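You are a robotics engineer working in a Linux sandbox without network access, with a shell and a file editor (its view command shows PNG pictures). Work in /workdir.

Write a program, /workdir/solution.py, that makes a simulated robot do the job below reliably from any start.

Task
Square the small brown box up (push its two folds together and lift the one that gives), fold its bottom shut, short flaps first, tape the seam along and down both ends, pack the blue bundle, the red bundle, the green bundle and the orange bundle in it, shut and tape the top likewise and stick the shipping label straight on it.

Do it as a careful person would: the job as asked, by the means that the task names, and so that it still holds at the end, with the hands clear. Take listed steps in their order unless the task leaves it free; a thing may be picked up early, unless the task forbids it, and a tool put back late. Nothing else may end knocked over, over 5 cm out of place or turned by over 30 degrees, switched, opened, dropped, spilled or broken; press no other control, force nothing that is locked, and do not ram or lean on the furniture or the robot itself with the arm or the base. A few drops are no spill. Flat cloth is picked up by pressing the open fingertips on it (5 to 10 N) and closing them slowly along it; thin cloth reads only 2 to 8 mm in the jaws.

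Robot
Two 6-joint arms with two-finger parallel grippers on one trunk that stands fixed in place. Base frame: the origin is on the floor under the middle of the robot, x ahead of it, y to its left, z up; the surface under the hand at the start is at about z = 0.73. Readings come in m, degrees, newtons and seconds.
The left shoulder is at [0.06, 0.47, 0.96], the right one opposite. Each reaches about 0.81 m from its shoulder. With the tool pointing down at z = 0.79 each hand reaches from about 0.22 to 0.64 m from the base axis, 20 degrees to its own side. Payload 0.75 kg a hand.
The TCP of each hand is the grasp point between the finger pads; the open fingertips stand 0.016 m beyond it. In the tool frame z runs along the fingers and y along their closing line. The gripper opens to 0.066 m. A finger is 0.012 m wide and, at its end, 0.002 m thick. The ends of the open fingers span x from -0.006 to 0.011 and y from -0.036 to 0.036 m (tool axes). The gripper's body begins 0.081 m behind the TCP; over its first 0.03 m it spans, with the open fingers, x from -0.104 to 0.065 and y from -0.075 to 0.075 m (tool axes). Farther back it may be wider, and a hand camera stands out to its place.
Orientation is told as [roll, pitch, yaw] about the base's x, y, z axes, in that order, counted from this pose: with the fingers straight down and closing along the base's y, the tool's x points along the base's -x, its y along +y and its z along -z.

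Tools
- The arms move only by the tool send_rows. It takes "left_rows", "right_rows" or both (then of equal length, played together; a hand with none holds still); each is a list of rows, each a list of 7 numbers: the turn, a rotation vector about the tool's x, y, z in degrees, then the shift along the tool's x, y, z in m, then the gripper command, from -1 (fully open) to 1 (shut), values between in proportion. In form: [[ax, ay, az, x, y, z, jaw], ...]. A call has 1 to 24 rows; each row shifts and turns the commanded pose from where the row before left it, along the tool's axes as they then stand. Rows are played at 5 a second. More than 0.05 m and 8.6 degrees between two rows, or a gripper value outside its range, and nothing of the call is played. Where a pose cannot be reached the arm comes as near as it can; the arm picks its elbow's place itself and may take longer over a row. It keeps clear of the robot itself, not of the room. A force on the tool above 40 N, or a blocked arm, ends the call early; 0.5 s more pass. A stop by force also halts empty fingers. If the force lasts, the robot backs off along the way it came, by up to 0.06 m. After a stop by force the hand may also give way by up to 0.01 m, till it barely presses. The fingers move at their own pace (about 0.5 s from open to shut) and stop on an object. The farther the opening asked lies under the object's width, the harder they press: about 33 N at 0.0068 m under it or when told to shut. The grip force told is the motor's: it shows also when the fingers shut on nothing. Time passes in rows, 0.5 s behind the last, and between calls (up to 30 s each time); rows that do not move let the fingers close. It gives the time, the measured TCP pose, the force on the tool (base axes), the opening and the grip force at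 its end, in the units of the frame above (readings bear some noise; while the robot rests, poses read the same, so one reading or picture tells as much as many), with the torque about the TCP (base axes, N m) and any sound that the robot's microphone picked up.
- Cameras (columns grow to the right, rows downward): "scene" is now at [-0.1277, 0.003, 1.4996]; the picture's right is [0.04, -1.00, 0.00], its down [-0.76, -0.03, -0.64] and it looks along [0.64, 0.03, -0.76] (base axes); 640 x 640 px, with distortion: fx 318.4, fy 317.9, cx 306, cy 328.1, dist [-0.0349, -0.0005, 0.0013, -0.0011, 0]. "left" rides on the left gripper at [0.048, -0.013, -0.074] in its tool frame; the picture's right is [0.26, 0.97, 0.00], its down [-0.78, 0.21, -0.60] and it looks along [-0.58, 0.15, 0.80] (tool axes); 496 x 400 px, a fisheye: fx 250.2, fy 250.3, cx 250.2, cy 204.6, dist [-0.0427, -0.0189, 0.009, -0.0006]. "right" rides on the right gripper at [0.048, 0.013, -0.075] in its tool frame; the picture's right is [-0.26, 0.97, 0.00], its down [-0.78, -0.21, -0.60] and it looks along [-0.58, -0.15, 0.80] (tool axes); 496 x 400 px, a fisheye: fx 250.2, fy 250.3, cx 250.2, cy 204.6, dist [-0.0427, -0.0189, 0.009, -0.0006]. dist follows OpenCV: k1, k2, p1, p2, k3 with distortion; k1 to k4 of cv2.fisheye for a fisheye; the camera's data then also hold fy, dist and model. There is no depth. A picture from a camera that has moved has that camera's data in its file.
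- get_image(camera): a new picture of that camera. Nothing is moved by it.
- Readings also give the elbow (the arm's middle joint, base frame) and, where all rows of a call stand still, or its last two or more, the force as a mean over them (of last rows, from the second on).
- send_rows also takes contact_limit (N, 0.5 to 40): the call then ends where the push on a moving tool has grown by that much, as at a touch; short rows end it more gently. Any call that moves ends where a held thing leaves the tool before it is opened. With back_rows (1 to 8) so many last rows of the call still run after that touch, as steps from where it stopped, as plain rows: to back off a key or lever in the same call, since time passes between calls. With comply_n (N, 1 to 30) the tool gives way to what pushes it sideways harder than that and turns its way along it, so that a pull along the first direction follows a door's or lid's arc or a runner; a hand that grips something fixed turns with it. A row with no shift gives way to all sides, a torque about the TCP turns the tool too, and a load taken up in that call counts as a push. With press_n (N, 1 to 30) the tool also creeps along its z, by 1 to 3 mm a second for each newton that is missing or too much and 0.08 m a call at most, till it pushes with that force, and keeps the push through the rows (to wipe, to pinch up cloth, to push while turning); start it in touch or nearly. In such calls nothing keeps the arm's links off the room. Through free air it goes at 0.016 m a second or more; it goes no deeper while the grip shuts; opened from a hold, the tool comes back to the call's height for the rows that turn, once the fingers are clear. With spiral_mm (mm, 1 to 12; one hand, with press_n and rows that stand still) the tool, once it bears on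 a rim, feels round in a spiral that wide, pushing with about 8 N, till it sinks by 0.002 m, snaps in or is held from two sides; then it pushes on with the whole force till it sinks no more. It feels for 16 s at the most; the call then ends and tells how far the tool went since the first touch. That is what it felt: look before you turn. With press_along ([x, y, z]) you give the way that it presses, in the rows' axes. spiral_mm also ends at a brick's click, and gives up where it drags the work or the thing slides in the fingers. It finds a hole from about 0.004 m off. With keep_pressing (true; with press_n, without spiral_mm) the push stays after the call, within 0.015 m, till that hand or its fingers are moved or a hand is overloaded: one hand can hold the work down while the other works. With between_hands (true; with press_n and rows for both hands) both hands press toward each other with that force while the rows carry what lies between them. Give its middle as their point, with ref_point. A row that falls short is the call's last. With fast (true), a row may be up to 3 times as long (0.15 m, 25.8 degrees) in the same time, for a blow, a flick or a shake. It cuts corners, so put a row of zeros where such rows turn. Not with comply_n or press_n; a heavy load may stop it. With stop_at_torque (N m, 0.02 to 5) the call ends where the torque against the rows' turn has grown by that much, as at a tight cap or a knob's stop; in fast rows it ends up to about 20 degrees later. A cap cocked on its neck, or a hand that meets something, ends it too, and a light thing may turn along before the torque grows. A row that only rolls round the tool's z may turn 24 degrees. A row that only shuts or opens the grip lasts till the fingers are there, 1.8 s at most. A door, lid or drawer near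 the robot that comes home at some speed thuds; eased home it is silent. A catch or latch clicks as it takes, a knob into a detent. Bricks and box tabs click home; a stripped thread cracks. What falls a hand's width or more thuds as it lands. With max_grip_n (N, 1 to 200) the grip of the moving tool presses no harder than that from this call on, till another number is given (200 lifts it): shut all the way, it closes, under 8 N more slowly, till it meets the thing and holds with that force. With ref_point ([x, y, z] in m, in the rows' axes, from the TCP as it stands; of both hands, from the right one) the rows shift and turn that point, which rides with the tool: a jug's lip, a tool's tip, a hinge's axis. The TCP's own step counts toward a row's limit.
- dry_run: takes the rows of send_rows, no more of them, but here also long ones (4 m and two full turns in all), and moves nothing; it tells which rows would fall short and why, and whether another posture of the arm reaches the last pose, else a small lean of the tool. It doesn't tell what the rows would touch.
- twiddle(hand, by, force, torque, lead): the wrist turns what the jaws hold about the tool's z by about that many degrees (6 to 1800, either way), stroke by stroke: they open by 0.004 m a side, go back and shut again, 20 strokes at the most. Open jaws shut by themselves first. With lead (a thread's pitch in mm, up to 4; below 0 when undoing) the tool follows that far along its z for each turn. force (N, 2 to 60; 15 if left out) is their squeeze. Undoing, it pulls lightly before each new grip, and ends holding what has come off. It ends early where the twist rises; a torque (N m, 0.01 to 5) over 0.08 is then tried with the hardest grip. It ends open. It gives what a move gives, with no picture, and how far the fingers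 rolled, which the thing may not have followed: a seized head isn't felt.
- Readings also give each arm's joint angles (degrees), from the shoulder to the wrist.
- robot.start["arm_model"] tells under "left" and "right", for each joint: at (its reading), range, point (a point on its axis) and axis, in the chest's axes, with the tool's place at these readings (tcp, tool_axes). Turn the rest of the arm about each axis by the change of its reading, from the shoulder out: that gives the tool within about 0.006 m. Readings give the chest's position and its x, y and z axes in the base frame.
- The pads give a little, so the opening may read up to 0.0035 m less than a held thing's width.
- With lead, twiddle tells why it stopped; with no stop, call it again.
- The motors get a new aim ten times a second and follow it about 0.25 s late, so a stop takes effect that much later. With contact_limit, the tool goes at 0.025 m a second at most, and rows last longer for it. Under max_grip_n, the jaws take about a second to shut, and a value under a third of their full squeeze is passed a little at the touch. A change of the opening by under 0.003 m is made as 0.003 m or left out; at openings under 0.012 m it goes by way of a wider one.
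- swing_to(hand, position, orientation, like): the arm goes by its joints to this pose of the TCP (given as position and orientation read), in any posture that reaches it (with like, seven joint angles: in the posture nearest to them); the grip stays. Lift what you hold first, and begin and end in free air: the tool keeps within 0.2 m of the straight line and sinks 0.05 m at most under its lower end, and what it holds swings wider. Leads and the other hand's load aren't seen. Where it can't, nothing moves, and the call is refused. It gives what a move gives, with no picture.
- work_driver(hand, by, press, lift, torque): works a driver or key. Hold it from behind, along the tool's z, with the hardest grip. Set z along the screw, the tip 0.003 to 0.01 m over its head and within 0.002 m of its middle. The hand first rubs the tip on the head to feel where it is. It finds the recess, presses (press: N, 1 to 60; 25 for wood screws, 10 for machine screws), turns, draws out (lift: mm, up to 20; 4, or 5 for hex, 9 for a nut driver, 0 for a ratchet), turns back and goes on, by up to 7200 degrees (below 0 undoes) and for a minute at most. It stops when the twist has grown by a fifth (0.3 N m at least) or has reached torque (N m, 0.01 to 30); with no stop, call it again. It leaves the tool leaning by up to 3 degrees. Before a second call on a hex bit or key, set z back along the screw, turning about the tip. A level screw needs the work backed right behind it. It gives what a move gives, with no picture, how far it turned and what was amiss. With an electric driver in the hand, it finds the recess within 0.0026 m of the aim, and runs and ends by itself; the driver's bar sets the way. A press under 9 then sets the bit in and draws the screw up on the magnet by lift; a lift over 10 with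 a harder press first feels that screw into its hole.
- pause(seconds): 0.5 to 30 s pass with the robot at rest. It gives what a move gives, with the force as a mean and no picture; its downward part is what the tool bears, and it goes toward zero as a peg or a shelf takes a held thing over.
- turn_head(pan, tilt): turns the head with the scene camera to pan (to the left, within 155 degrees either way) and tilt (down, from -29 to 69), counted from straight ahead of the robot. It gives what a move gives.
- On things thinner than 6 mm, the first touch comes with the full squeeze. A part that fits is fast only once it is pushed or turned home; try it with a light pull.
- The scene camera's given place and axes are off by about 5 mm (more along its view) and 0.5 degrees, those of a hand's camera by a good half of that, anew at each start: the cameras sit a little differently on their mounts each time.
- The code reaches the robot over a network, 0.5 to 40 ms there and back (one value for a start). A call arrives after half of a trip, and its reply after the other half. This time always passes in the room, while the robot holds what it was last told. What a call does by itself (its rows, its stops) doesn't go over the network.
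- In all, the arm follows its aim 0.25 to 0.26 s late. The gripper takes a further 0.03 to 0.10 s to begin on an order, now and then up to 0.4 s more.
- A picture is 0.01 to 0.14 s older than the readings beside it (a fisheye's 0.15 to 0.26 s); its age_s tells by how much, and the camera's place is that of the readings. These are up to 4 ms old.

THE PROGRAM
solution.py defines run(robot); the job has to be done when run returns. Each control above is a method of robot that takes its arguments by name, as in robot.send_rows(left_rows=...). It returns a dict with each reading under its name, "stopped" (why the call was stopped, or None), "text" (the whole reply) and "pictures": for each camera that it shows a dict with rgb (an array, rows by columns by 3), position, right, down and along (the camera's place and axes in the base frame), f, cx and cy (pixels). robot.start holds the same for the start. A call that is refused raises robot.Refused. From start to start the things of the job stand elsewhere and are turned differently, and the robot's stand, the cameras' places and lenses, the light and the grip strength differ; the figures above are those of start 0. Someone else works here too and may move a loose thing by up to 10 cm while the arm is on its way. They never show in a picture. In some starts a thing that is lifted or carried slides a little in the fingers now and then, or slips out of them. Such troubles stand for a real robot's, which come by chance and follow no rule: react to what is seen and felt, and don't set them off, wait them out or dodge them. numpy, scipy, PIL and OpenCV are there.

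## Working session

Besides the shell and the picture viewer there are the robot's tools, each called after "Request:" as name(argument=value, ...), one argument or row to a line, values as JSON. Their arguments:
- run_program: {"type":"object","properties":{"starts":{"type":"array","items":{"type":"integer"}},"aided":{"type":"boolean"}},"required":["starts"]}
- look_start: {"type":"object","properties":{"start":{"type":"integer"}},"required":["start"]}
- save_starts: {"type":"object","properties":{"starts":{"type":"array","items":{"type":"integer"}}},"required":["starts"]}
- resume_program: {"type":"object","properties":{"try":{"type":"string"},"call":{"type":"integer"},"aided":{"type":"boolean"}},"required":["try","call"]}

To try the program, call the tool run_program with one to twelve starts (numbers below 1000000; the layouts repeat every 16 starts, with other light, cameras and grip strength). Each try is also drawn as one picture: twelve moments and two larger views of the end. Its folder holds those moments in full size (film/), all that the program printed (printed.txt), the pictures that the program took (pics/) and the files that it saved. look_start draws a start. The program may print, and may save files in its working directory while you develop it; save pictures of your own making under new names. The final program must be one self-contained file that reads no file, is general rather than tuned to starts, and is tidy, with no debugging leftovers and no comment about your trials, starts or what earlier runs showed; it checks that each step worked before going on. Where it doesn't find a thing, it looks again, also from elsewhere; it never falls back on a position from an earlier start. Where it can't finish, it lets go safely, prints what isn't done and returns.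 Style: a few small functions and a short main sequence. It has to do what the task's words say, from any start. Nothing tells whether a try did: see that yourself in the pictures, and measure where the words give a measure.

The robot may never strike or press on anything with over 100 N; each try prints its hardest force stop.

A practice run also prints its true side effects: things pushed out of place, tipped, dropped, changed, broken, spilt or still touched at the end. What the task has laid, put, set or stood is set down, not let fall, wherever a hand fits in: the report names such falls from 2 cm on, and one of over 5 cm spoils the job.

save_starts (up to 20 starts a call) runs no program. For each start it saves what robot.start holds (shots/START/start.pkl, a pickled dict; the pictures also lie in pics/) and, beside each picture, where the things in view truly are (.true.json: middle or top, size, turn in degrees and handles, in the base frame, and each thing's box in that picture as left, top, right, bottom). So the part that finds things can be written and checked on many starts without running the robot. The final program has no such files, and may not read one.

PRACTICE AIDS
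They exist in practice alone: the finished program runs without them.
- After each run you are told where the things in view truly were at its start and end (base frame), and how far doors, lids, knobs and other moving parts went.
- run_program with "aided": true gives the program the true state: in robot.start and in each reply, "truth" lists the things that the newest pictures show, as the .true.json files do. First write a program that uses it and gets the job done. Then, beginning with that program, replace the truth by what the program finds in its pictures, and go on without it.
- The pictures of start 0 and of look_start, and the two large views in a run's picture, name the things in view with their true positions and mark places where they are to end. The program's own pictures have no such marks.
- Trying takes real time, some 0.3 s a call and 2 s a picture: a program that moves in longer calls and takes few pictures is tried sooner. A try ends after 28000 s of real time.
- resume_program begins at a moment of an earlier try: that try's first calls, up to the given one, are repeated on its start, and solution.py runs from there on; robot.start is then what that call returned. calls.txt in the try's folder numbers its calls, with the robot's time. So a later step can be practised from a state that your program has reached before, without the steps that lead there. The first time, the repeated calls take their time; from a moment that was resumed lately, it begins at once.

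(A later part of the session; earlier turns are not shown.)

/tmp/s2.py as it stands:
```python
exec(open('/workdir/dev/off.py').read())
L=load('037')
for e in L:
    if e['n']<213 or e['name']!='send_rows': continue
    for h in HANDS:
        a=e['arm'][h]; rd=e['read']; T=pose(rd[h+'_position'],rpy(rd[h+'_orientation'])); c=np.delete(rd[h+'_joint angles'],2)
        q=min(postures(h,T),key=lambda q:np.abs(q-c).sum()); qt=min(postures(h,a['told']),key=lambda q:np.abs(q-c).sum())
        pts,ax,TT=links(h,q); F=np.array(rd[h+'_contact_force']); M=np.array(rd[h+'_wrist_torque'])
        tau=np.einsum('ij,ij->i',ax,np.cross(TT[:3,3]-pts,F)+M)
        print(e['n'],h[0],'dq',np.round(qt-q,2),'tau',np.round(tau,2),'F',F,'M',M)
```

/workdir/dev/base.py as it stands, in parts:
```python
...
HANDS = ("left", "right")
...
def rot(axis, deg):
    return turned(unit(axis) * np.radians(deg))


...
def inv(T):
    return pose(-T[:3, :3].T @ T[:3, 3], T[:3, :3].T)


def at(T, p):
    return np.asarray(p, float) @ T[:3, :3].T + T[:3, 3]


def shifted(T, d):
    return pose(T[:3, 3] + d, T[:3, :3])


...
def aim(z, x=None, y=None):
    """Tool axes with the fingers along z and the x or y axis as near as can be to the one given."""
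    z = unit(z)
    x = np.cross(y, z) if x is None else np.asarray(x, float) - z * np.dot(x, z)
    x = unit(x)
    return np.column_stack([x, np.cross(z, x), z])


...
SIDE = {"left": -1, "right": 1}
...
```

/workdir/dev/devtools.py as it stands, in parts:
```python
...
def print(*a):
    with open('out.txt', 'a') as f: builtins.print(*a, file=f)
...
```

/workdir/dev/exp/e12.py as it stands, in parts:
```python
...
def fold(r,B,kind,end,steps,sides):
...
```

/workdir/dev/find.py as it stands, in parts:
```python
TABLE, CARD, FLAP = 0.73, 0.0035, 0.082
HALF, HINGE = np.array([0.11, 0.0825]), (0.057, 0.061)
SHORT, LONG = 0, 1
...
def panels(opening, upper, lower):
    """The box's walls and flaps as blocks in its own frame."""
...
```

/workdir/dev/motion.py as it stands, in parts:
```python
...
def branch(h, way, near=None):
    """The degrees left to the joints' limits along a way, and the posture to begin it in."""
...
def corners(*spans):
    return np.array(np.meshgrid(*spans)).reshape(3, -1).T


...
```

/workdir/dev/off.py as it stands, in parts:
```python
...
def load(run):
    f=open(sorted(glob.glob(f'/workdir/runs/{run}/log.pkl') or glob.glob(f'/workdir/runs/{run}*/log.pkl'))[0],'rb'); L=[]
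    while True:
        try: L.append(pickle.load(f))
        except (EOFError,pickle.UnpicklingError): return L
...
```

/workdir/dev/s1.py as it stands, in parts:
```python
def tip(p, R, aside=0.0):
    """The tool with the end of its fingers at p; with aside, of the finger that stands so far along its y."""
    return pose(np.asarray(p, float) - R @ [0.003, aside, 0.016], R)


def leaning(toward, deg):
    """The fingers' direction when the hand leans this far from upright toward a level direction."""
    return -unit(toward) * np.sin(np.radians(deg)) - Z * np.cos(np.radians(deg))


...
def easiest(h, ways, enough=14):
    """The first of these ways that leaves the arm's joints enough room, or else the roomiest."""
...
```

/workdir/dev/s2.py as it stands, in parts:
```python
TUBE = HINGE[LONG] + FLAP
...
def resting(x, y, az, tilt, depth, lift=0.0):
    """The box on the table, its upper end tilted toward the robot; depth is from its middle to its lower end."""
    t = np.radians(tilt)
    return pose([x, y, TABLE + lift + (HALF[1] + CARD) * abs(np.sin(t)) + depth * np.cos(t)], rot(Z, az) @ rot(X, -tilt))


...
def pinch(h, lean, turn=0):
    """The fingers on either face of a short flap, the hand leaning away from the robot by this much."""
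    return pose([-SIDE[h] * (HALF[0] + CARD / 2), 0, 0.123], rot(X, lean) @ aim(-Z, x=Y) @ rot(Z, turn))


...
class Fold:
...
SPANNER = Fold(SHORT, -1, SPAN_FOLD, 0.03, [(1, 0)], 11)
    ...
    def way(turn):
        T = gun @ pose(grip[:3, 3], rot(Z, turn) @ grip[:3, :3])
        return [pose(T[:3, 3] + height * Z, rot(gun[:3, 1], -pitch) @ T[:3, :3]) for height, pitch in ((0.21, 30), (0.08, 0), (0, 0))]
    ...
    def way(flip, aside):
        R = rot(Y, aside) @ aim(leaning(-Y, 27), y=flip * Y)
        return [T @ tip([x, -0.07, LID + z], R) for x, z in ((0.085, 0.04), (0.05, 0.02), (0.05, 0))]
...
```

```bash
cd /workdir; cat dev/s2.py
```

```text
TUBE = HINGE[LONG] + FLAP
STRAIGHT, SHUT = (0,) * 4, (90,) * 4


def resting(x, y, az, tilt, depth, lift=0.0):
    """The box on the table, its upper end tilted toward the robot; depth is from its middle to its lower end."""
    t = np.radians(tilt)
    return pose([x, y, TABLE + lift + (HALF[1] + CARD) * abs(np.sin(t)) + depth * np.cos(t)], rot(Z, az) @ rot(X, -tilt))


def smooth(way):
    return [along(way, s) for s in np.arange(0, len(way) - 0.9, 1 / 3)]


def carry(rig, way, squeeze=0.0, weight=0.0, speed=0.1):
    """Takes the box, which both hands hold, through the poses of the way."""
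    grips = {h: inv(way[0]) @ rig.goal(h) for h in HANDS}
    for A, B in zip(way, way[1:]):
        for h in HANDS:
            rig.arm[h].load = squeeze * SIDE[h] * B[:3, 0] + weight / 2 * Z * (B is not way[-1])
        slow = near(A, B, 0.02, 1)
        rig.move(speed=0.025 if slow else speed, **{h: [T @ grips[h] for T in smooth([A, B])[1:]] for h in HANDS})


def pinch(h, lean, turn=0):
    """The fingers on either face of a short flap, the hand leaning away from the robot by this much."""
    return pose([-SIDE[h] * (HALF[0] + CARD / 2), 0, 0.123], rot(X, lean) @ aim(-Z, x=Y) @ rot(Z, turn))


def stand_up_ways(T, goal):
    depth, y = goal[2, 3] - TABLE, max((T[1, 3] + goal[1, 3]) / 2, -0.05)
    half = resting(0.42, y, 90, 45, depth)
    first = [T, shifted(T, 0.01 * Z), resting(T[0, 3], y, 90, 68, depth, 0.01), shifted(half, 0.01 * Z), half]
    second = [half, shifted(half, 0.01 * Z), resting(0.4, y, 90, 22, depth, 0.01),
              resting(goal[0, 3], y, (90 + heading(goal)) / 2, 0, depth, 0.012), shifted(goal, 0.012 * Z), goal]
    return first, second


def stand_up(rig, seen, goal):
    """Takes the lying box by its short flaps and stands it on its far end, with a new grip half way."""
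    def planner(T):
        first, second = stand_up_ways(T, goal)
        return {h: easiest(h, ([T @ pinch(h, 45) @ pose(-0.07 * Z)] + [B @ pinch(h, 45) for B in first] + [B @ pinch(h, lean) for B in second + [shifted(goal, 0.03 * Z)]]
                               for lean in (-10, 0, 12, 24))) for h in HANDS}
    rig.grip(left=-1, right=-1)
    ways = reach_for_box(rig, seen, planner)
    first, second = stand_up_ways(seen.box.T, goal)
    rig.move(speed=0.06, **{h: way[1] for h, way in ways.items()})
    rig.grip(left=1, right=1)
    carry(rig, first)
    for h, way in ways.items():
        rig.grip(**{h: 0.3})
        rig.move(**{h: way[len(first) + 1]})
        rig.grip(**{h: 1})
    carry(rig, second)
    rig.grip(left=0, right=0)
    rise(rig, 0.045, *HANDS)
    locate(rig, seen, T=goal, opening=90)


def lifted_way(T, goal, lift):
    return [T] + [shifted(blend(T, goal, s), lift * Z) for s in (0, 0.5, 1)] + [goal]


def open_box_ways(T, goal):
    def course(G):
        return [T @ G @ pose(-0.05 * Z)] + [B @ G for B in lifted_way(T, goal, 0.008)]
    return {h: easiest(h, (course(pinch(h, lean, turn)) for lean in (0, 12, -12, 24, -24) for turn in (0, 180))) for h in HANDS}


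def shift_open_box(rig, seen, goal, weight):
    """Takes the standing box by its short flaps and sets it down elsewhere."""
    rig.grip(left=-1, right=-1)
    ways = reach_for_box(rig, seen, lambda T: open_box_ways(T, goal))
    rig.move(speed=0.06, **{h: way[1] for h, way in ways.items()})
    rig.grip(left=1, right=1)
    carry(rig, lifted_way(seen.box.T, goal, 0.008), weight=weight, speed=0.08)
    rig.grip(left=0, right=0)
    rise(rig, 0.045, *HANDS)
    locate(rig, seen, T=goal)


def hook(h, spot, lean, flip, aside):
    """The outer finger's pad on an end wall, the inner finger beyond that wall's edge."""
    n = -SIDE[h] * X
    return tip(n * (HALF[0] + CARD) + [0, *spot], rot(X, aside) @ aim(leaning(n, lean), y=n * flip), flip * 0.033)


def squeeze_ways(way, choices):
    def course(h, G):
        beside = shifted(G, -0.02 * SIDE[h] * X)
        return [shifted(way[0] @ beside, 0.06 * Z), way[0] @ beside] + [B @ G for B in way] + [way[-1] @ beside, shifted(way[-1] @ beside, 0.08 * Z)]
    return {h: easiest(h, (course(h, G) for G in choices(h))) for h in HANDS}


def squeeze_along(rig, seen, route, choices, force):
    """Holds the box between the hands by its end walls and takes it along the route that begins where it stands."""
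    rig.grip(left=-1, right=-1)
    ways = reach_for_box(rig, seen, lambda T: squeeze_ways(route(T), choices))
    way = route(seen.box.T)
    rig.move(**{h: w[1] for h, w in ways.items()})
    rig.settle(*HANDS)
    rig.move(speed=0.03, **{h: w[2] for h, w in ways.items()})
    carry(rig, way[:1] + way, force)
    rig.relax(*HANDS)
    rig.move(speed=0.04, **{h: w[-2] for h, w in ways.items()})
    rig.move(**{h: w[-1] for h, w in ways.items()})
    return way[-1]


def sliding_hooks(h):
    return (hook(h, (0, LID - 0.022), 32, flip, aside) for aside in (0, -12, 12, -24) for flip in (1, -1))


def tipping_hooks(h):
    return (hook(h, (0.058, 0.02), 54, flip, -55) for flip in (-SIDE[h], SIDE[h]))


def tipping_way(T):
    way = [resting(T[0, 3] + (0.45 - T[0, 3]) * s, T[1, 3], heading(T), -90 * s, TUBE, 0.015) for s in np.linspace(0, 1, 4)]
    return [T] + way + [shifted(way[-1], -0.015 * Z)]


def turn_over(rig, seen, goal):
    """Lays the box on its side, the taped end away from the robot, and stands it on that end."""
    locate(rig, seen, T=squeeze_along(rig, seen, lambda T: lifted_way(T, resting(0.4, -0.01, 90, 0, TUBE), 0.004), sliding_hooks, 7))
    locate(rig, seen, T=squeeze_along(rig, seen, tipping_way, tipping_hooks, 10) @ pose(R=rot(X, 180)), upper=STRAIGHT, lower=SHUT)
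    stand_up(rig, seen, goal)


FLAP_FORCE = (4.5, 7.0)
OVER_FOLD = [(a, lean, 0.043, 0.065) for a, lean in ((-8, 20), (5, 25), (12, 25), (20, 28), (30, 30), (45, 35), (65, 38), (90, 40), (110, 35),
                                                     (125, 25), (140, 15), (155, 5))]
SHORT_FOLD = [(a, lean, 0.034, 0.062) for a, lean in ((-10, 20), (5, 22), (12, 24), (20, 26), (30, 28), (45, 32), (62, 36))] + [
    (75, 36, 0.025, 0.056), (86, 36, 0.016, 0.052), (98, 36, 0.012, 0.05)]
SPAN_FOLD = [(a, lean, 0.066, 0.062) for a, lean in ((-10, 20), (5, 22), (12, 24), (20, 25), (30, 25), (45, 22), (62, 16), (75, 12), (86, 9), (95, 7))]
LONG_FOLD = [(a, lean, 0.034, 0.06) for a, lean in ((-10, 15), (3, 20), (10, 23), (18, 26), (28, 28), (38, 32), (50, 36), (62, 40))] + [
    (70, 40, 0.025, 0.056), (80, 38, 0.016, 0.052), (88, 36, 0.012, 0.05), (97, 36, 0.012, 0.05)]
ASIDES = [(flip, aside) for aside in (0, 10, -10, 20, -20, 30, -30) for flip in (1, -1)]


class Fold:
    """A hand's way of folding an upper flap in with its outer finger's pad.

    Each step tells the flap's angle, the hand's lean, its opening and how far from the hinge it presses."""

    def __init__(self, kind, side, steps, along_hinge=0.0, choices=ASIDES, yaw=0.0):
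        self.kind, self.side, self.steps, self.along_hinge, self.choices, self.yaw = kind, side, steps, along_hinge, choices, yaw

    def pose(self, angle, lean, opening, out, flip, aside):
        n = self.side * np.eye(3)[self.kind]
        hinge = n * (HALF[self.kind] + CARD / 2) + Z * HINGE[self.kind] + self.along_hinge * np.eye(3)[1 - self.kind]
        R = rot(Z, self.yaw) @ rot(n, aside) @ aim(leaning(n, lean), y=n * flip)
        return tip(hinge + out * -leaning(-n, angle) - CARD / 2 * leaning(n, 90 - angle), R, flip * opening / 2)

    def plan(self, h, T):
        ways = ([T @ self.pose(*step, *choice) for step in self.steps] for choice in self.choices)
        self.way, self.out = easiest(h, ([shifted(way[0], 0.04 * Z)] + way for way in ways)), self.side * T[:3, self.kind]
        return self.way


def begin_folds(rig, seen, **folds):
    rig.grip(**{h: jaw_for(fold.steps[0][2]) for h, fold in folds.items()})
    reach_for_box(rig, seen, lambda T: {h: fold.plan(h, T) for h, fold in folds.items()})


def push_flaps(rig, stages, **folds):
    """Takes the flaps through these steps of their folds."""
    for i in stages:
        for h, fold in folds.items():
            angle, _, opening, _ = fold.steps[i]
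            rig.arm[h].jaw = jaw_for(opening)
            rig.arm[h].load = FLAP_FORCE[fold.kind] * np.clip(angle / 15, 0, 1) * leaning(fold.out, 90 - angle)
        rig.move(speed=0.05, **{h: fold.way[i + 1] for h, fold in folds.items()})
        if not all(near(rig.pose(h), rig.goal(h), 0.03, 10) for h in folds):
            raise Failed("a flap is stuck")
        if angle < 80:
            rig.insist(*folds, gain=0.5)


def let_flaps_set(rig, seen):
    """Keeps the long flaps down till their creases have given."""
    rig.call("pause", seconds=15)
    rise(rig, 0.08, *HANDS)
    if locate(rig, seen, upper=(90, 90, 53, 53)).upper.min() < 40:
        raise Failed("a flap has stayed open")


def shut_bottom(rig, seen):
    """Bends the short flaps far into the empty box, so that they stay down, and folds the long ones over them."""
    folds = {"left": Fold(SHORT, 1, OVER_FOLD), "right": Fold(SHORT, -1, OVER_FOLD)}
    begin_folds(rig, seen, **folds)
    push_flaps(rig, range(len(OVER_FOLD)), **folds)
    rig.call("pause", seconds=20)
    rig.relax(*HANDS)
    rig.move(speed=0.08, **{h: fold.way[-2:6:-1] for h, fold in folds.items()})
    locate(rig, seen, upper=(92, 92, 0, 0))
    folds = {"left": Fold(LONG, -1, LONG_FOLD), "right": Fold(LONG, 1, LONG_FOLD)}
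    begin_folds(rig, seen, **folds)
    push_flaps(rig, range(len(LONG_FOLD)), **folds)
    let_flaps_set(rig, seen)


SPANNER = Fold(SHORT, -1, SPAN_FOLD, 0.03, [(1, 0)], 11)


def span(rig, T):
    """Slides the open right hand along the seam till it has a fingertip on each short flap."""
    R, arm = rot(Z, SPANNER.yaw) @ aim(-Z, y=-X), rig.arm["right"]
    level_hand = tip([0, 0.035, HINGE[SHORT] - 0.007], R)
    leant = tip(at(level_hand, [0.003, 0.033, 0.016]) + 0.002 * Z, rot(Y, -7) @ R, 0.033)
    arm.trim, arm.load = np.zeros(6), 3 * T[:3, 0] - 4.5 * Z
    for _ in range(4):
        rig.move(speed=0.02, right=T @ leant)
        miss = (rig.pose("right") - rig.goal("right"))[:3, 3] @ T[:3, 0]
        if abs(miss) < 0.002:
            break
        arm.load = arm.load - np.clip(miss / 0.003, -2, 2) * T[:3, 0]
    arm.load = -9 * Z
    rig.move(speed=0.02, right=T @ level_hand)


def shut_top(rig, seen):
    """The right hand keeps both short flaps down while the far long flap goes over them; then the near one follows."""
    folds = {"left": Fold(SHORT, 1, SHORT_FOLD, -0.04, [(1, 0)]), "right": SPANNER}
    begin_folds(rig, seen, **folds)
    push_flaps(rig, range(len(SHORT_FOLD)), **folds)
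    span(rig, seen.box.T)
    folds = {"left": Fold(LONG, -1, LONG_FOLD, 0.07, [(1, -15)]), "right": Fold(LONG, 1, LONG_FOLD, -0.05)}
    for h, fold in folds.items():
        rise(rig, 0.1, h)
        rig.arm[h].jaw = jaw_for(LONG_FOLD[0][2])
        rig.enter(h, fold.plan(h, seen.box.T))
        push_flaps(rig, range(8), **{h: fold})
    push_flaps(rig, range(8, len(LONG_FOLD)), **folds)
    let_flaps_set(rig, seen)


ROLLER = np.array([0.140, -0.050, 0])
GUN_GRIP = pose([-0.046, -0.017, -0.004], rot(Y, -45) @ rot(Z, 180) @ DOWN)
GUN_HELD = pose([0.039, -0.021, 0.038], aim([0.782, 0, -0.623], y=-Y))
APPROACH = [(-0.17, 0.07, 15), (-0.17, -0.01, -10), (-0.15, -0.055, -10)]
STROKE = [(-0.128, -0.054, -10, 9, 0, 0.008), (-0.128, -0.01, -10, 9, 0, 0.04), (-0.128, -0.008, -10, 0, 0, 0.004), (-0.128, 0.017, -8, 0, 0, 0.04),
          (-0.104, 0.017, -8, 0, 0, 0.04), (-0.104, 0.0115, -8, 1, -9, 0.01), (0.0, 0.0115, -8, 1, -9, 0.04),
          (0.05, 0.0115, 15, 1, -9, 0.04), (0.103, 0.0115, 45, 1, -9, 0.04), (0.105, 0.016, 48, 0, 0, 0.01), (0.13, 0.016, 54, 0, 0, 0.04),
          (0.13, -0.008, 60, 0, 0, 0.04), (0.128, -0.008, 60, -9, 0, 0.004), (0.128, -0.028, 66, -9, -1, 0.04),
          (0.128, -0.055, 66, -9, -1, 0.04), (0.128, -0.055, 58, -9, -1, 0.04), (0.132, -0.055, 50, -9, -1, 0.04), (0.138, -0.055, 42, -5, 0, 0.04),
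          (0.15, -0.055, 40, 0, 0, 0.04), (0.17, -0.045, 40, 0, 0, 0.04), (0.17, 0.04, 25, 0, 0, 0.04)]


def gun_at(T, x, z, tilt):
    """The gun with its roller over the seam, x from the middle and z over the lid, leaning ahead by tilt."""
    R = rot(Y, tilt) @ np.column_stack([-Z, -X, Y])
    return T @ pose([x, 0, LID + z] - R @ ROLLER, R)


def gun_way(gun, grip):
    """The right hand's way down to the lying gun; it comes in nearly level, to keep the wrist bent."""
    def way(turn):
        T = gun @ pose(grip[:3, 3], rot(Z, turn) @ grip[:3, :3])
        return [pose(T[:3, 3] + height * Z, rot(gun[:3, 1], -pitch) @ T[:3, :3]) for height, pitch in ((0.21, 30), (0.08, 0), (0, 0))]
    return easiest("right", map(way, (0, 3, -3, 6, -6)), 4)


def take_gun(rig, seen):
    """Picks the gun up; tells its pose in the hand."""
    arm = rig.arm["right"]
    rig.grip(right=-1)
    for _ in range(4):
        way = gun_way(seen.gun, GUN_GRIP)
        rig.enter("right", way)
        rig.move(right=way[1])
        gun, share = find_gun(look(rig, "right", "scene"), seen.gun)
        if share < 0.4 or not near(gun, seen.gun, 0.015, 6):
            seen.gun = seek(rig, "right", "tape gun", find_gun)
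            continue
        T, seen.gun = shifted(way[2], at(gun, GUN_GRIP[:3, 3]) - way[2][:3, 3]), gun
        rig.move(speed=0.06, right=T)
        rig.settle("right")
        rig.grip(right=1)
        if 0.015 < rig.opening("right") < 0.026:
            arm.load = 4 * Z
            rig.move(speed=0.05, right=shifted(T, 0.09 * Z))
            arm.held = at(GUN_HELD, rim(GUN))
            return gun_in_hand(rig)
        rig.grip(right=-1)
    raise Failed("the tape gun could not be taken")


def gun_in_hand(rig):
    """The gun's pose in the right hand, from its red parts."""
    def held(p):
        return pose([p[0], 0, p[1]], rot(Y, p[2])) @ GUN_HELD @ pose(GUN_GRIP[:3, 3], rot(Z, p[3])) @ pose(p[4] * Y - GUN_GRIP[:3, 3])
    views, T = look(rig, "right", "scene"), rig.pose("right")
    p, share = fit(lambda p: placed(T @ held(p), HANDLE + HUB), np.zeros(5), [0.006, 0.006, 5, 3, 0.001], views, "red", (30, 20, 10, 5, 3))
    print('gun', rig.n, np.round(p*[1e3,1e3,1,1,1e3],1), round(share,2))
    return held(p)


def put_gun_back(rig, seen, held):
    way = gun_way(seen.gun, inv(held))
    rig.enter("right", way)
    rig.move(speed=0.1, right=way[1])
    rig.settle("right")
    rig.move(speed=0.04, right=shifted(way[2], -0.002 * Z))
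    rig.relax("right")
    rig.grip(right=-1)
    rig.arm["right"].held = np.zeros((0, 3))
    rig.move(speed=0.06, right=way[1])


def astride_way(T):
    return [T @ tip([0.085, 0, LID + z], aim(leaning(X, 25), x=X)) for z in (0.08, -0.002)]


def beside_way(T):
    def way(flip, aside):
        R = rot(Y, aside) @ aim(leaning(-Y, 27), y=flip * Y)
        return [T @ tip([x, -0.07, LID + z], R) for x, z in ((0.085, 0.04), (0.05, 0.02), (0.05, 0))]
    return easiest("left", (way(flip, aside) for aside in (10, 15, 20) for flip in (-1, 1)))


def stroke_way(T, held):
    return [gun_at(T, *p[:3]) @ inv(held) for p in APPROACH + STROKE[3::2]]


def taping_place(seen, depth):
    """Where the box stands best for the gun: both ends in reach, well on the table and clear of the label's feeder."""
    def room(T):
        way, taken = stroke_way(T, GUN_HELD), [(pose(), HALF + CARD)]
        if depth < TUBE:
            way.append(shifted(T @ SPANNER.pose(*SPAN_FOLD[0], 1, 0), 0.04 * Z))
            taken.append((pose(-0.15 * X), [0.04, 0.03]))
        wrists = np.array([at(G, -HAND_LENGTH * Z) for G in way])
        return min(0.604 - np.linalg.norm(wrists - shoulder("right"), axis=1).max(), wrists[:, 0].min() + 0.075,
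                   0.67 - np.linalg.norm((T[:3, 3] - shoulder("left"))[:2]), at(T, HALF[0] * X)[0] - seen.table[0], spacing(feeder, placed(T, taken)))
    feeder = rim(placed(seen.label, FEEDER))
    return max((resting(*p, 0, depth) for p in corners(np.arange(0.34, 0.43, 0.01), np.arange(-0.09, 0.01, 0.01), range(139, 156, 3))), key=room)


def roll(rig, T, held, points):
    for x, z, tilt, ahead, up, speed in points:
        rig.arm["right"].load = T[:3, :3] @ [ahead, 0, up]
        rig.move(speed=speed, spin=20, right=gun_at(T, x, z, tilt) @ inv(held))


def tape_seam(rig, seen):
    """Runs the gun up one end, along the seam and down the other end, while the left hand keeps the flaps shut."""
    held = take_gun(rig, seen)
    rig.grip(left=-1)
    ways = reach_for_box(rig, seen, lambda T: {"right": stroke_way(T, held), "left": astride_way(T)})
    T, held = seen.box.T, gun_in_hand(rig)
    rig.arm["left"].load = -12 * Z
    rig.move(speed=0.05, left=ways["left"][1])
    rig.move(speed=0.06, right=stroke_way(T, held)[1:len(APPROACH)])
    rig.settle("right")
    roll(rig, T, held, STROKE[:7])
    rise(rig, 0.05, "left")
    rig.arm["left"].jaw = 0.8
    rig.move(speed=0.06, left=beside_way(T))
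    rig.arm["left"].load = -14 * Z
    rig.move(left=rig.goal("left"))
    roll(rig, T, held, STROKE[7:])
    rise(rig, 0.06, "left")
    park(rig, "left")
    rig.move(right=gun_at(T, 0.0, 0.08, 10) @ inv(held))
    put_gun_back(rig, seen, gun_in_hand(rig))
    locate(rig, seen, upper=SHUT)


FLOOR = CARD / 2 - HINGE[SHORT]
SLOTS = ((-0.075, 14), (-0.052, 11), (0.075, -14), (0.008, 0))


def in_box(T, x, z, lean=0.0, yaw=0.0):
    """A bundle across the box, the middle of its foot at x, its lowest edge z over the floor, its top leaning to the left."""
    R = rot(Y, lean) @ rot(Z, 90 + yaw)
    return T @ pose([x, 0, FLOOR + z + BUNDLE[1] / 2 * abs(np.sin(np.radians(lean)))] + R @ [0, 0, BUNDLE[2] / 2], R)


def stow_way(T, grip, x, lean):
    """In between the flaps slantwise, then across and down into its place."""
    def way(yaw):
        poses = [(0.01, 0.21, 0, yaw), (0.01, 0.15, 0, yaw), (0.01, 0.145, 0, 0), (0.01, 0.11, 0, 0)]
        poses += [(x, 0.02, lean, 0)] if x > 0 else [(0, 0.03, 0, 0), (x, 0.008, lean, 0)]
        return [in_box(T, *p) @ grip for p in poses + [(x, -0.003, lean, 0)]]
    return easiest("left", map(way, (-50, 50)))


def pack(rig, seen, colour, slot):
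    take_bundle(rig, seen, colour)
    rig.arm["left"].held = at(inv(BUNDLE_GRIP), rim([(pose(), BUNDLE / 2)]))
    rise(rig, 0.03, "left")
    way = reach_for_box(rig, seen, lambda T: {"left": stow_way(T, BUNDLE_GRIP, *slot)})["left"]
    look(rig, "left", "right")
    for T in way[1:]:
        rig.move(speed=0.06, left=T)
    release(rig)
    rise(rig, 0.09, "left")
    del seen.bundles[colour]
    look(rig, "left")
    locate(rig, seen)


LABEL_Y = 0.042


def label_way(label):
    """The right hand's way on to the label's free end, and off the feeder with it."""
    def way(flip):
        T = label @ tip([0.014 - 0.057, 0, -0.003], aim(leaning(-X, 70), x=flip * Y))
        return [shifted(T, label[:3, :3] @ d) for d in ([-0.04, 0, 0.01], [0, 0, 0], [-0.03, 0, 0.015], [-0.06, 0, 0.03], [-0.09, 0, 0.06], [-0.09, 0, 0.15])]
    return easiest("right", map(way, (1, -1)))


def laying_way(T, flip):
    """The right hand lowers the label on the lid, its far end first."""
    def hold(chord):
        R = aim(leaning(-X, 60), x=flip * Y)
        end = [0.057, LABEL_Y, LID + 0.003] + rot(Y, chord) @ [-0.113, 0, 0]
        return T @ tip(end + 0.014 * R[:, 2] + 0.007 * (1 - chord / 40) * Z, R)
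    return [shifted(hold(40), 0.03 * Z)] + [hold(chord) for chord in (40, 30, 20, 10, 5)]


def dab_way(T, x, y, R):
    return [T @ tip([x, LABEL_Y + y, LID + z], R) for z in (0.03, 0)]


def stick_label(rig, seen):
    rig.grip(left=1, right=jaw_for(0.024))
    for _ in range(4):
        rig.enter("right", label_way(seen.label))
        label, share = find_label(look(rig, "scene", "right"), seen.label)
        if share > 0.4 and near(label, seen.label, 0.012, 5):
            break
        park(rig, "right")
        seen.label = seek(rig, "right", "label", find_label)
    way = label_way(seen.label)
    rig.settle("right")
    rig.move(speed=0.04, right=way[1])
    rig.settle("right")
    rig.grip(right=1)
    rig.move(speed=0.04, right=way[2:])
    rig.arm["right"].held = corners(0, (-0.04, 0.04), 0.12)
    flip = np.sign(way[1][:3, 0] @ seen.label[:3, 1])
    way = reach_for_box(rig, seen, lambda T: {"right": laying_way(T, flip)})["right"]
    look(rig, "right")
    for T in way[1:]:
        rig.move(speed=0.04, right=T)
        rig.settle("right", tries=1)
    T, rig.arm["right"].held = seen.box.T, np.zeros((0, 3))
    press = dab_way(T, 0.03, 0, aim(leaning(X, 25), x=X))
    rig.enter("left", press)
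    rig.settle("left")
    rig.arm["left"].load = -8 * Z
    rig.move(speed=0.04, left=press[1])
    rig.grip(right=jaw_for(0.008))
    rig.move(speed=0.03, right=shifted(way[-1], 0.004 * Z - 0.04 * T[:3, 0]))
    rise(rig, 0.08, *HANDS)
    park(rig, "left")
    rig.grip(right=1)
    R = inv(T)[:3, :3] @ easiest("right", (dab_way(T, 0, 0, aim(leaning(-X, 8), x=flip * Y)) for flip in (1, -1)))[0][:3, :3]
    rig.enter("right", dab_way(T, 0, 0, R))
    for x, y in ((0, 0), (-0.025, 0), (-0.047, -0.022), (-0.047, 0.022), (0, 0.025), (0.047, 0.022), (0.047, -0.022), (0, -0.025)):
        above, on = dab_way(T, x, y, R)
        rig.move(right=above)
        rig.arm["right"].load = -8 * Z
        rig.move(speed=0.05, right=on)
        rise(rig, 0.02, "right")
    locate(rig, seen)
```

```bash
cd /workdir; cat dev/off.py; cat dev/trace.py; cat dev/see.sh dev/see.py; cat /tmp/r3.py; ls runs | tail -30; du -sh runs
```

```text
# offline helpers
for _p in ['base','motion','vision','find']: exec(open(f'/workdir/dev/{_p}.py').read())
import pickle, glob, time, types
from PIL import Image
np.set_printoptions(precision=4, suppress=True, linewidth=200)
def load(run):
    f=open(sorted(glob.glob(f'/workdir/runs/{run}/log.pkl') or glob.glob(f'/workdir/runs/{run}*/log.pkl'))[0],'rb'); L=[]
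    while True:
        try: L.append(pickle.load(f))
        except (EOFError,pickle.UnpicklingError): return L
def sheet(ims,cols=3,out='/tmp/m.png',scale=1):
    ims=[Image.fromarray(np.ascontiguousarray(np.clip(i,0,255).astype(np.uint8))) for i in ims]
    ims=[i.resize((int(i.width*scale),int(i.height*scale)),Image.LANCZOS) for i in ims] if scale!=1 else ims
    w=max(i.width for i in ims);h=max(i.height for i in ims)
    W=Image.new('RGB',(w*min(cols,len(ims)),h*((len(ims)+cols-1)//cols)))
    for k,i in enumerate(ims): W.paste(i,((k%cols)*w,(k//cols)*h))
    W.save(out)
def view_of(e,rig=None):
    "the View of a logged picture; with the calibration that the run had, or else the rig's"
    if rig is None:
        rig=Rig(types.SimpleNamespace(start={})); rig.mount=dict(e.get('mount',{}))
        for h in HANDS: rig.arm[h].__dict__.update(e['arm'][h])
    rig.read=dict(e['read']); rig.call=lambda name,**k: {'pictures':{e['camera']:e['pic']}}
    v=look(rig,e['camera'])[0]; v.rgb=e['pic']['rgb']; v.n=e['n']; v.rig=rig; v.truth={t['name']:t for t in e['read'].get('truth',[])}
    return v
def raw_views(run,upto=10**9):
    L=[e for e in load(run) if 'pic' in e and e['n']<=upto]; rig=Rig(types.SimpleNamespace(start={}))
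    for h in HANDS: rig.arm[h].__dict__.update(L[0]['arm'][h])
    V=[view_of(e,rig) for e in L]; T={}
    for v in V: T.update(v.truth)
    return rig,V,T
def overlay(v,blocks,colour=None,up=1,reach=3,centre=None,size=(496,400),others=()):
    c=np.array(v.rgb.shape[1::-1])/2 if centre is None else v.pixels(np.array(centre)); M=np.array([[up,0,size[0]/2-up*c[0]],[0,up,size[1]/2-up*c[1]]],float)
    if v.fisheye: M=-M+[[0,0,size[0]],[0,0,size[1]]]
    im=cv2.warpAffine(v.rgb,M,size,flags=cv2.INTER_CUBIC); f=lambda p: tuple(np.round((M@[*p,1])*16).astype(int))
    if blocks:
        i,l,s=outline(blocks,v.T[:3,3],others,step=0.005)
        if len(i):
            for p in v.pixels(spots(blocks,i,l)): cv2.circle(im,f(p),10,(0,255,0),-1,cv2.LINE_AA,4)
        if colour:
            for p in edges(v,v.T,colour,blocks,others,reach)[0][3]: cv2.circle(im,f(p),18,(0,0,255),-1,cv2.LINE_AA,4)
    cv2.putText(im,f"{v.n}{v.name[0]}",(3,16),0,0.6,(0,255,0),2)
    return im
def heading(T): return np.degrees(np.arctan2(T[1, 0], T[0, 0]))
def err(T,t,turn=0,period=360): return f"{np.round((T[:2,3]-t['centre'][:2])*1000).astype(int)}{wrap(heading(T)+turn-t['yaw'],period):+.0f}"
# trace.py RUN [from [to]] [-f step] : true state per call
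exec(open('/workdir/dev/off.py').read())
import sys, argparse, warnings; warnings.simplefilter("ignore")
def box_truth(t):
    th=t['left wall']['now'] if 'left wall' in t else t['right wall']['now'] if 'right wall' in t else 180-t['back wall']['now']
    c,s=np.cos(np.radians(th)),np.sin(np.radians(th)); d=np.array([-c,s,0]); o=np.array([s,c,0])
    W={'front':np.array([0,-.08425,0]),'back':np.array([-.165*c,-.0825+.165*s+.00175,0]),'left':np.array([.11,-.0825,0])+.0825*d+.00175*o,'right':np.array([-.11,-.0825,0])+.0825*d-.00175*o}
    A=[];Q=[]
    for k,v in t.items():
        w=k.split()
        if k=='small brown box': A.append(W['front']); Q.append(v['centre'])
        elif w[0] in W and w[-1]=='wall': A.append(W[w[0]]); Q.append(v['centre'])
        elif w[0] in W and w[-1]=='flap': A.append(W[w[0]]+Z*(1 if w[1]=='top' else -1)*(.061 if w[0] in ('front','back') else .057)); Q.append(v['pivot'])
    A,Q=np.array(A),np.array(Q); R=Rot.align_vectors(Q-Q.mean(0),A-A.mean(0))[0].as_matrix()
    return pose(Q.mean(0)+R@([-.0825*c,-.0825+.0825*s,0]-A.mean(0)),R),th
def truth_of(e): return {t['name'].replace('small brown box ',''):t for t in e['read'].get('truth',[])}
def hand(e,h):
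    r=Rig(types.SimpleNamespace(start=e['read'])); r.arm[h].__dict__.update(e['arm'][h]); return r.pose(h), r.goal(h)
mm=lambda v: ' '.join(f'{x*1000:.0f}' for x in v)
def state(e,things=''):
    t=truth_of(e); out=''
    try:
        B,th=box_truth(t); up=abs(B[2,2])
        fl=sorted((k[0] if k[0]!='b' else 'b',round(v['now'])) for k,v in t.items() if 'flap' in k and (('top' in k)==(B[2,2]>0) if up>.7 else abs(v['now'])>3 and v['now']<80))
        out=f"box[{mm(B[:3,3])}] az{heading(B):.0f}"+(f" tilt{np.degrees(np.arccos(min(1,up))):.0f}" if .02<up<.9995 else '')+(f" roll{np.degrees(np.arcsin(B[2,0])):.0f}" if abs(B[2,0])>.02 else '')+f" th{th:.0f} "+' '.join(f'{k}{v}' for k,v in fl if v)
    except Exception as x: B=None
    for h in HANDS:
        if h+'_rows' in e['args'] or e['args'].get('hand')==h:
            P,G=hand(e,h); out+=f" {h[0].upper()}[{mm(P[:3,3]-G[:3,3])}]"
            if 'F' in things: out+=f"F{np.round(e['read'][h+'_contact_force']).astype(int)}"
            if 'o' in things: out+=f"o{e['read'][h+'_opening']*1000:.0f}"
            if 'q' in things: out+=f"q{np.round(e['arm'][h]['q']).astype(int)}"
    for k,v in t.items():
        if ('b' in things and 'bundle' in k) or ('g' in things and 'gun' in k) or ('l' in things and k=='shipping label'):
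            out+=f" {k.split()[0][:2]}[{mm(v['centre'])}]y{v['yaw']:.0f}"+(f"t{v['tilt']}" if v['tilt'] else '')
    return out
if __name__=='__main__':
    a=argparse.ArgumentParser(); a.add_argument('run'); a.add_argument('lo',type=int,nargs='?',default=0); a.add_argument('hi',type=int,nargs='?',default=10**6)
    a.add_argument('-f',default=None); a.add_argument('-t',default=''); a.add_argument('-s',action='store_true'); a.add_argument('-d',type=int,default=2); a=a.parse_args()
    for d in sorted(glob.glob(f'/workdir/runs/{a.run}')) or sorted(glob.glob(f'/workdir/runs/{a.run}_*')):
        L=load(d.split('/')[-1]); print('==',d.split('/')[-1],len(L),'calls',L[-1]['read']['time_s'],'s')
        for i,e in enumerate(L):
            if not a.lo<=e['n']<=a.hi or (a.f and not any(f in e['stack'] for f in a.f.split(','))): continue
            if a.s:
                if i+1<len(L) and L[i+1]['stack'][:a.d]==e['stack'][:a.d]: continue
                if len(e['stack'])>=a.d and e['stack'][a.d-1] in ('call','look','grip','park','rise','move','settle','swing','survey','seek','enter','travel') and i+1<len(L): continue
            elif e['name']!='send_rows' or 'travel' in e['stack'] or 'grip' in e['stack'] and 'o' not in a.t: continue
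            print(e['n'],'/'.join(s for s in e['stack'][:max(a.d,3) if not a.s else a.d] if s not in ('call','play','move')),state(e,a.t))
#!/bin/bash
# see.sh [run] : print out.txt and montage of logged pictures
cd /workdir; D=${1:-$(dev/last.sh)}; cut -c1-200 $D/out.txt; python3 dev/see.py $(basename $D) "${@:2}"
exec(open('/workdir/dev/off.py').read())
import sys, argparse
a=argparse.ArgumentParser(); a.add_argument('run'); a.add_argument('-n',default=None); a.add_argument('-c',type=int,default=4); a.add_argument('-s',type=float,default=0.7); a.add_argument('-l',type=int,default=12); a.add_argument('-k',default=None); a.add_argument('-z',type=float,default=1.6); a.add_argument('-p',default='.42,-.03,.86')
a=a.parse_args()
L=[e for e in load(a.run) if 'pic' in e and (a.k is None or e['camera'] in a.k)]
if a.n: L=[e for e in L if e['n'] in eval(a.n)]
ims=[overlay(view_of(e),[],**(dict(up=a.z,centre=eval(a.p)) if e['camera']=='scene' else {})) for e in L[-a.l:]]
if ims: sheet(ims,a.c,scale=a.s)
__name__='x'
exec(open('/workdir/dev/layouts.py').read().split("if __name__")[0])
exec(open('/workdir/dev/reach.py').read())
for s in range(16):
    l=things(s)['shipping label']; seen=SimpleNamespace(label=pose(l['centre'],rot(Z,l['yaw']+90)),table=(.29 if s in (10,12) else .24,.6))
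    t=time.time(); B,T=taping_place(seen,TUBE),taping_place(seen,LID)
    ob,ot=place(*B[:2,3],heading(B)),place(*T[:2,3],heading(T))
    print(s,B[:2,3],round(heading(B)),{k:round(v) for k,v in ob.items() if k in 'up bs bl bg ba sl' and v<8},T[:2,3],round(heading(T)),{k:round(v) for k,v in ot.items() if k not in 'up bs bl bg ba sl' and v<8},round(time.time()-t,1))
057_start15
059_start15
060_start15
061_start15
062_start15
063_start15
064_start15
065_start15
066_start15
067_start15
068_start0
068_start10
068_start11
068_start12
068_start25
068_start3
069_start0
069_start10
069_start15
069_start3
070_start3
071_start10
071_start11
071_start15
071_start3
072_start0
072_start11
072_start15
072_start3
073_start3
2.5G	runs
```

```bash
cd /workdir; python3 - <<'E'
exec(open('dev/off.py').read())
L=load('071_start10')
for e in L:
    if e['name']=='get_image' and ('pack' in e['stack'] or 'move_aside' in e['stack']): print(e['n'], e['camera'], '/'.join(e['stack'][:3]), end=' | ')
E
```

```text
65 left square_up/make_room/move_aside | 66 scene square_up/make_room/move_aside | 86 left square_up/make_room/move_aside | 87 scene square_up/make_room/move_aside | 511 left pack/take_bundle/look | 512 scene pack/take_bundle/look | 525 scene pack/reach_for_box/look | 527 left pack/look | 528 right pack/look | 540 left pack/look | 545 scene pack/locate/seek | 551 left pack/take_bundle/look | 552 scene pack/take_bundle/look | 566 scene pack/reach_for_box/look | 568 left pack/look | 569 right pack/look | 581 left pack/look | 586 scene pack/locate/seek | 592 left pack/take_bundle/look | 593 scene pack/take_bundle/look | 608 scene pack/reach_for_box/look | 610 left pack/look | 611 right pack/look | 622 left pack/look | 627 scene pack/locate/seek | 633 left pack/take_bundle/look | 634 scene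 pack/take_bundle/look | 648 left pack/take_bundle/survey_bundles | 651 left pack/take_bundle/survey_bundles | 654 left pack/take_bundle/survey_bundles | 657 left pack/take_bundle/survey_bundles | 659 scene pack/take_bundle/survey_bundles | 665 left pack/take_bundle/look | 666 scene pack/take_bundle/look | 682 scene pack/reach_for_box/look | 684 left pack/look | 685 right pack/look | 696 left pack/look | 701 scene pack/locate/seek | 
```

```bash
cd /workdir; df -h . | tail -1; cat dev/reach.py; python3 - <<'E'
import re
p='dev/s2.py'; s=open(p).read()
s=s.replace("""easiest(h, ([T @ pinch(h, 45) @ pose(-0.07 * Z)] + [B @ pinch(h, 45) for B in first]""","""easiest(h, ([T @ pinch(h, 52) @ pose(-0.06 * Z)] + [B @ pinch(h, 52) for B in first]""")
a=s.index("FLAP_FORCE = (4.5"); b=s.index("def begin_folds")
s=s[:a]+'''FLAP_MOMENT = (0.29, 0.42)
OVER_FOLD = [(a, lean, 0.043, out) for a, lean, out in ((-8, 20, 0.062), (5, 25, 0.062), (12, 25, 0.062), (20, 28, 0.062), (30, 30, 0.062), (45, 33, 0.06),
                                                        (65, 35, 0.056), (90, 33, 0.05), (110, 24, 0.047), (125, 15, 0.045), (140, 9, 0.043), (155, 4, 0.042))]
SHORT_FOLD = [(a, lean, 0.034, 0.062) for a, lean in ((-10, 20), (5, 22), (12, 24), (20, 26), (30, 28), (45, 32), (62, 36))] + [
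    (75, 36, 0.025, 0.056), (86, 36, 0.016, 0.052), (98, 36, 0.012, 0.05)]
SPAN_FOLD = [(a, lean, 0.066, 0.062) for a, lean in ((-10, 20), (5, 22), (12, 24), (20, 25), (30, 25), (45, 22), (62, 16), (75, 12), (86, 9), (95, 7))]
LONG_FOLD = [(a, lean, 0.034, 0.06) for a, lean in ((-10, 15), (3, 20), (10, 23), (18, 26), (28, 28), (38, 32), (50, 36), (62, 40))] + [
    (70, 40, 0.025, 0.056), (80, 38, 0.016, 0.052), (88, 36, 0.012, 0.05), (97, 36, 0.012, 0.05)]


def asides(along_hinge=0.0):
    return [(flip, aside, along_hinge) for aside in (0, 10, -10, 20, -20, 30, -30) for flip in (1, -1)]


class Fold:
    """A hand's way of folding an upper flap in with its outer finger's pad.

    Each step tells the flap's angle, the hand's lean, its opening and how far from the hinge it presses; each choice
    tells which finger does it, how far the hand leans aside and where along the hinge it is."""

    def __init__(self, kind, side, steps, choices, yaw=0.0):
        self.kind, self.side, self.steps, self.choices, self.yaw = kind, side, steps, choices, yaw

    def pose(self, angle, lean, opening, out, flip, aside, along_hinge):
        n = self.side * np.eye(3)[self.kind]
        hinge = n * (HALF[self.kind] + CARD / 2) + Z * HINGE[self.kind] + along_hinge * np.cross(Z, n)
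        R = rot(Z, self.yaw) @ rot(n, aside) @ aim(leaning(n, lean), y=n * flip)
        return tip(hinge + out * -leaning(-n, angle) - CARD / 2 * leaning(n, 90 - angle), R, flip * opening / 2)

    def plan(self, h, T):
        ways = ([T @ self.pose(*step, *choice) for step in self.steps] for choice in self.choices)
        self.way, self.out = easiest(h, ([shifted(way[0], 0.04 * Z)] + way for way in ways)), self.side * T[:3, self.kind]
        return self.way


'''+s[b:]
s=s.replace("angle, _, opening, _ = fold.steps[i]","angle, _, opening, out = fold.steps[i]").replace("FLAP_FORCE[fold.kind] * np.clip","FLAP_MOMENT[fold.kind] / out * np.clip")
s=s.replace('''    folds = {"left": Fold(SHORT, 1, OVER_FOLD), "right": Fold(SHORT, -1, OVER_FOLD)}''','''    folds = {h: Fold(SHORT, -SIDE[h], OVER_FOLD, [(1, -14, -0.012), (-1, 14, 0.012)]) for h in HANDS}''')
s=s.replace('''{"left": Fold(LONG, -1, LONG_FOLD), "right": Fold(LONG, 1, LONG_FOLD)}''','''{h: Fold(LONG, SIDE[h], LONG_FOLD, asides()) for h in HANDS}''')
s=s.replace("SPANNER = Fold(SHORT, -1, SPAN_FOLD, 0.03, [(1, 0)], 11)","SPANNER = Fold(SHORT, -1, SPAN_FOLD, [(1, 0, -0.03)], 11)")
s=s.replace("Fold(SHORT, 1, SHORT_FOLD, -0.04, [(1, 0)])","Fold(SHORT, 1, SHORT_FOLD, [(1, 0, -0.04)])")
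s=s.replace('''Fold(LONG, -1, LONG_FOLD, 0.07, [(1, -15)]), "right": Fold(LONG, 1, LONG_FOLD, -0.05)}''','''Fold(LONG, -1, LONG_FOLD, [(1, -15, 0.07)]), "right": Fold(LONG, 1, LONG_FOLD, asides(0.05))}''')
s=s.replace("SPANNER.pose(*SPAN_FOLD[0], 1, 0)","SPANNER.pose(*SPAN_FOLD[0], *SPANNER.choices[0])")
open(p,'w').write(s)
E
cat > /tmp/c1.py <<'E'
exec(open('/workdir/dev/off.py').read())
for _p in ['s1','s2']: exec(open(f'/workdir/dev/{_p}.py').read())
def boxpts(x,y,z,step=.004): return corners(*[np.linspace(a,b,max(2,int((b-a)/step)+1)) for a,b in (x,y,z)])
parts=dict(rail=boxpts((-.035,.02),(-.075,.075),(-.1,-.068)),d405=boxpts((-.11,-.06),(-.022,.022),(-.135,-.09)),cam=boxpts((.04,.062),(-.03,.03),(-.09,-.065)))
def dist(P,blocks):
    out=1
    for B,half in blocks:
        d=np.abs(at(inv(B),P))-half; out=min(out,(np.linalg.norm(np.maximum(d,0),axis=1)+np.minimum(d.max(axis=1),0)).min())
    return out
f=Fold(SHORT,1,OVER_FOLD,[(1,-14,-.012),(-1,14,.012)])
for ch in f.choices[:1]:
  for st in OVER_FOLD:
    T=f.pose(*st,*ch); bl=panels(90,[max(0,st[0])]*2+[0,0],[0]*4)
    print(st,{k:round(dist(at(T,P),bl)*1000) for k,P in parts.items()}, 'railX',round(at(T,parts['rail'])[:,0].min()*1000))
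for x,y,az in ((.38,-.08,145),(.36,-.05,148),(.41,-.02,145),(.4,-.08,139),(.38,-.03,154)):
    T=resting(x,y,az,0,TUBE)
    print(x,y,az,{h:[round(branch(h,[T@Fold(SHORT,-SIDE[h],OVER_FOLD,[]).pose(*st,*ch) for st in OVER_FOLD])[0]) for ch in f.choices] for h in HANDS})
E
python3 /tmp/c1.py
```

```text
/dev/vda        252G  4.2G   77G   6% /
exec(open('/workdir/dev/off.py').read()); exec(open('/workdir/dev/s1.py').read()); exec(open('/workdir/dev/s2.py').read())
H=np.array([[.623,0,.782,.036],[0,-1,0,-.020],[.782,0,-.623,.035],[0,0,0,1]]); H[:3,:3]=Rot.from_matrix(H[:3,:3]).as_matrix()
def rm(h,way,clear=None,held=None):
    a=Arm(h)
    if held is not None: a.held=held
    if clear: a.clear=clear; way=[a.aloft(way[0])]+way
    return branch(h,way)[0]
def both(ways,clear): return min(rm(h,w,clear) for h,w in ways.items())
def place(x,y,az):
    B,T=resting(x,y,az,0,TUBE),resting(x,y,az,0,LID); out={}; gun=at(inv(GUN_GRIP),rim(GUN))
    L=Box(lying(.41,-.15)).T; f,s=stand_up_ways(L,B)
    out['up']=both({h:easiest(h,([L@pinch(h,45)@pose(-.07*Z)]+[b@pinch(h,45) for b in f]+[b@pinch(h,l) for b in s] for l in (-10,0,12,24))) for h in HANDS},.965)
    out['bs']=both({'left':Fold(SHORT,1,OVER_FOLD).plan('left',B),'right':Fold(SHORT,-1,OVER_FOLD).plan('right',B)},1.046)
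    out['bl']=both({'left':Fold(LONG,-1,LONG_FOLD).plan('left',B),'right':Fold(LONG,1,LONG_FOLD).plan('right',B)},1.046)
    out['bg']=rm('right',stroke_way(B,H),1.015,gun); out['ba']=min(rm('left',astride_way(B),1.015),rm('left',astride_way(B)[:1]+beside_way(B)))
    out['sl']=both(squeeze_ways(lifted_way(B,resting(.4,-.01,90,0,TUBE),.004),sliding_hooks),.965)
    out['sh']=both(open_box_ways(resting(.36,.03,90,0,LID),T),.965)
    out['ts']=both({'left':Fold(SHORT,1,SHORT_FOLD,-.04,[(1,0)]).plan('left',T),'right':Fold(SHORT,-1,SPAN_FOLD,.03,[(1,0)],11).plan('right',T)},.965)
    out['tl']=both({'left':Fold(LONG,-1,LONG_FOLD,.07,[(1,-15)]).plan('left',T),'right':Fold(LONG,1,LONG_FOLD,-.05).plan('right',T)},.965)
    out['tg']=rm('right',stroke_way(T,H),.965,gun); out['ta']=min(rm('left',astride_way(T),.965),rm('left',astride_way(T)[:1]+beside_way(T)))
    out['lb']=min(max(rm('right',laying_way(T,f),.965) for f in (1,-1)),rm('left',dab_way(T,.03,0,aim(leaning(X,25),x=X)),.965))
    return out
if __name__=='__main__':
    for az in (135,145,155):
        for x in (.34,.37,.40):
            row=[]
            for y in (-.11,-.08,-.05,-.02,.01):
                o=place(x,y,az); row.append(f"{y}:"+(','.join(f'{k}{v:.0f}' if v>-90 else k+'X' for k,v in o.items() if v<4) or 'ok'))
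            print(az,x,' | '.join(row),flush=True)
(-8, 20, 0.043, 0.062) {'rail': 61, 'd405': 101, 'cam': 49} railX 60
(5, 25, 0.043, 0.062) {'rail': 61, 'd405': 100, 'cam': 47} railX 56
(12, 25, 0.043, 0.062) {'rail': 62, 'd405': 96, 'cam': 44} railX 49
(20, 28, 0.043, 0.062) {'rail': 65, 'd405': 91, 'cam': 40} railX 46
(30, 30, 0.043, 0.062) {'rail': 68, 'd405': 83, 'cam': 33} railX 41
(45, 33, 0.043, 0.06) {'rail': 60, 'd405': 68, 'cam': 24} railX 35
(65, 35, 0.043, 0.056) {'rail': 51, 'd405': 47, 'cam': 18} railX 31
(90, 33, 0.043, 0.05) {'rail': 50, 'd405': 27, 'cam': 12} railX 27
(110, 24, 0.043, 0.047) {'rail': 46, 'd405': 16, 'cam': 9} railX 13
(125, 15, 0.043, 0.045) {'rail': 43, 'd405': 12, 'cam': 9} railX 2
(140, 9, 0.043, 0.043) {'rail': 41, 'd405': 7, 'cam': 10} railX 1
(155, 4, 0.043, 0.042) {'rail': 38, 'd405': 4, 'cam': 11} railX 2
0.38 -0.08 145 {'left': [12, 28], 'right': [-99, 33]}
0.36 -0.05 148 {'left': [27, 36], 'right': [-99, 29]}
0.41 -0.02 145 {'left': [29, 36], 'right': [-99, -99]}
0.4 -0.08 139 {'left': [12, 25], 'right': [-99, 34]}
0.38 -0.03 154 {'left': [27, 38], 'right': [-99, -99]}
```

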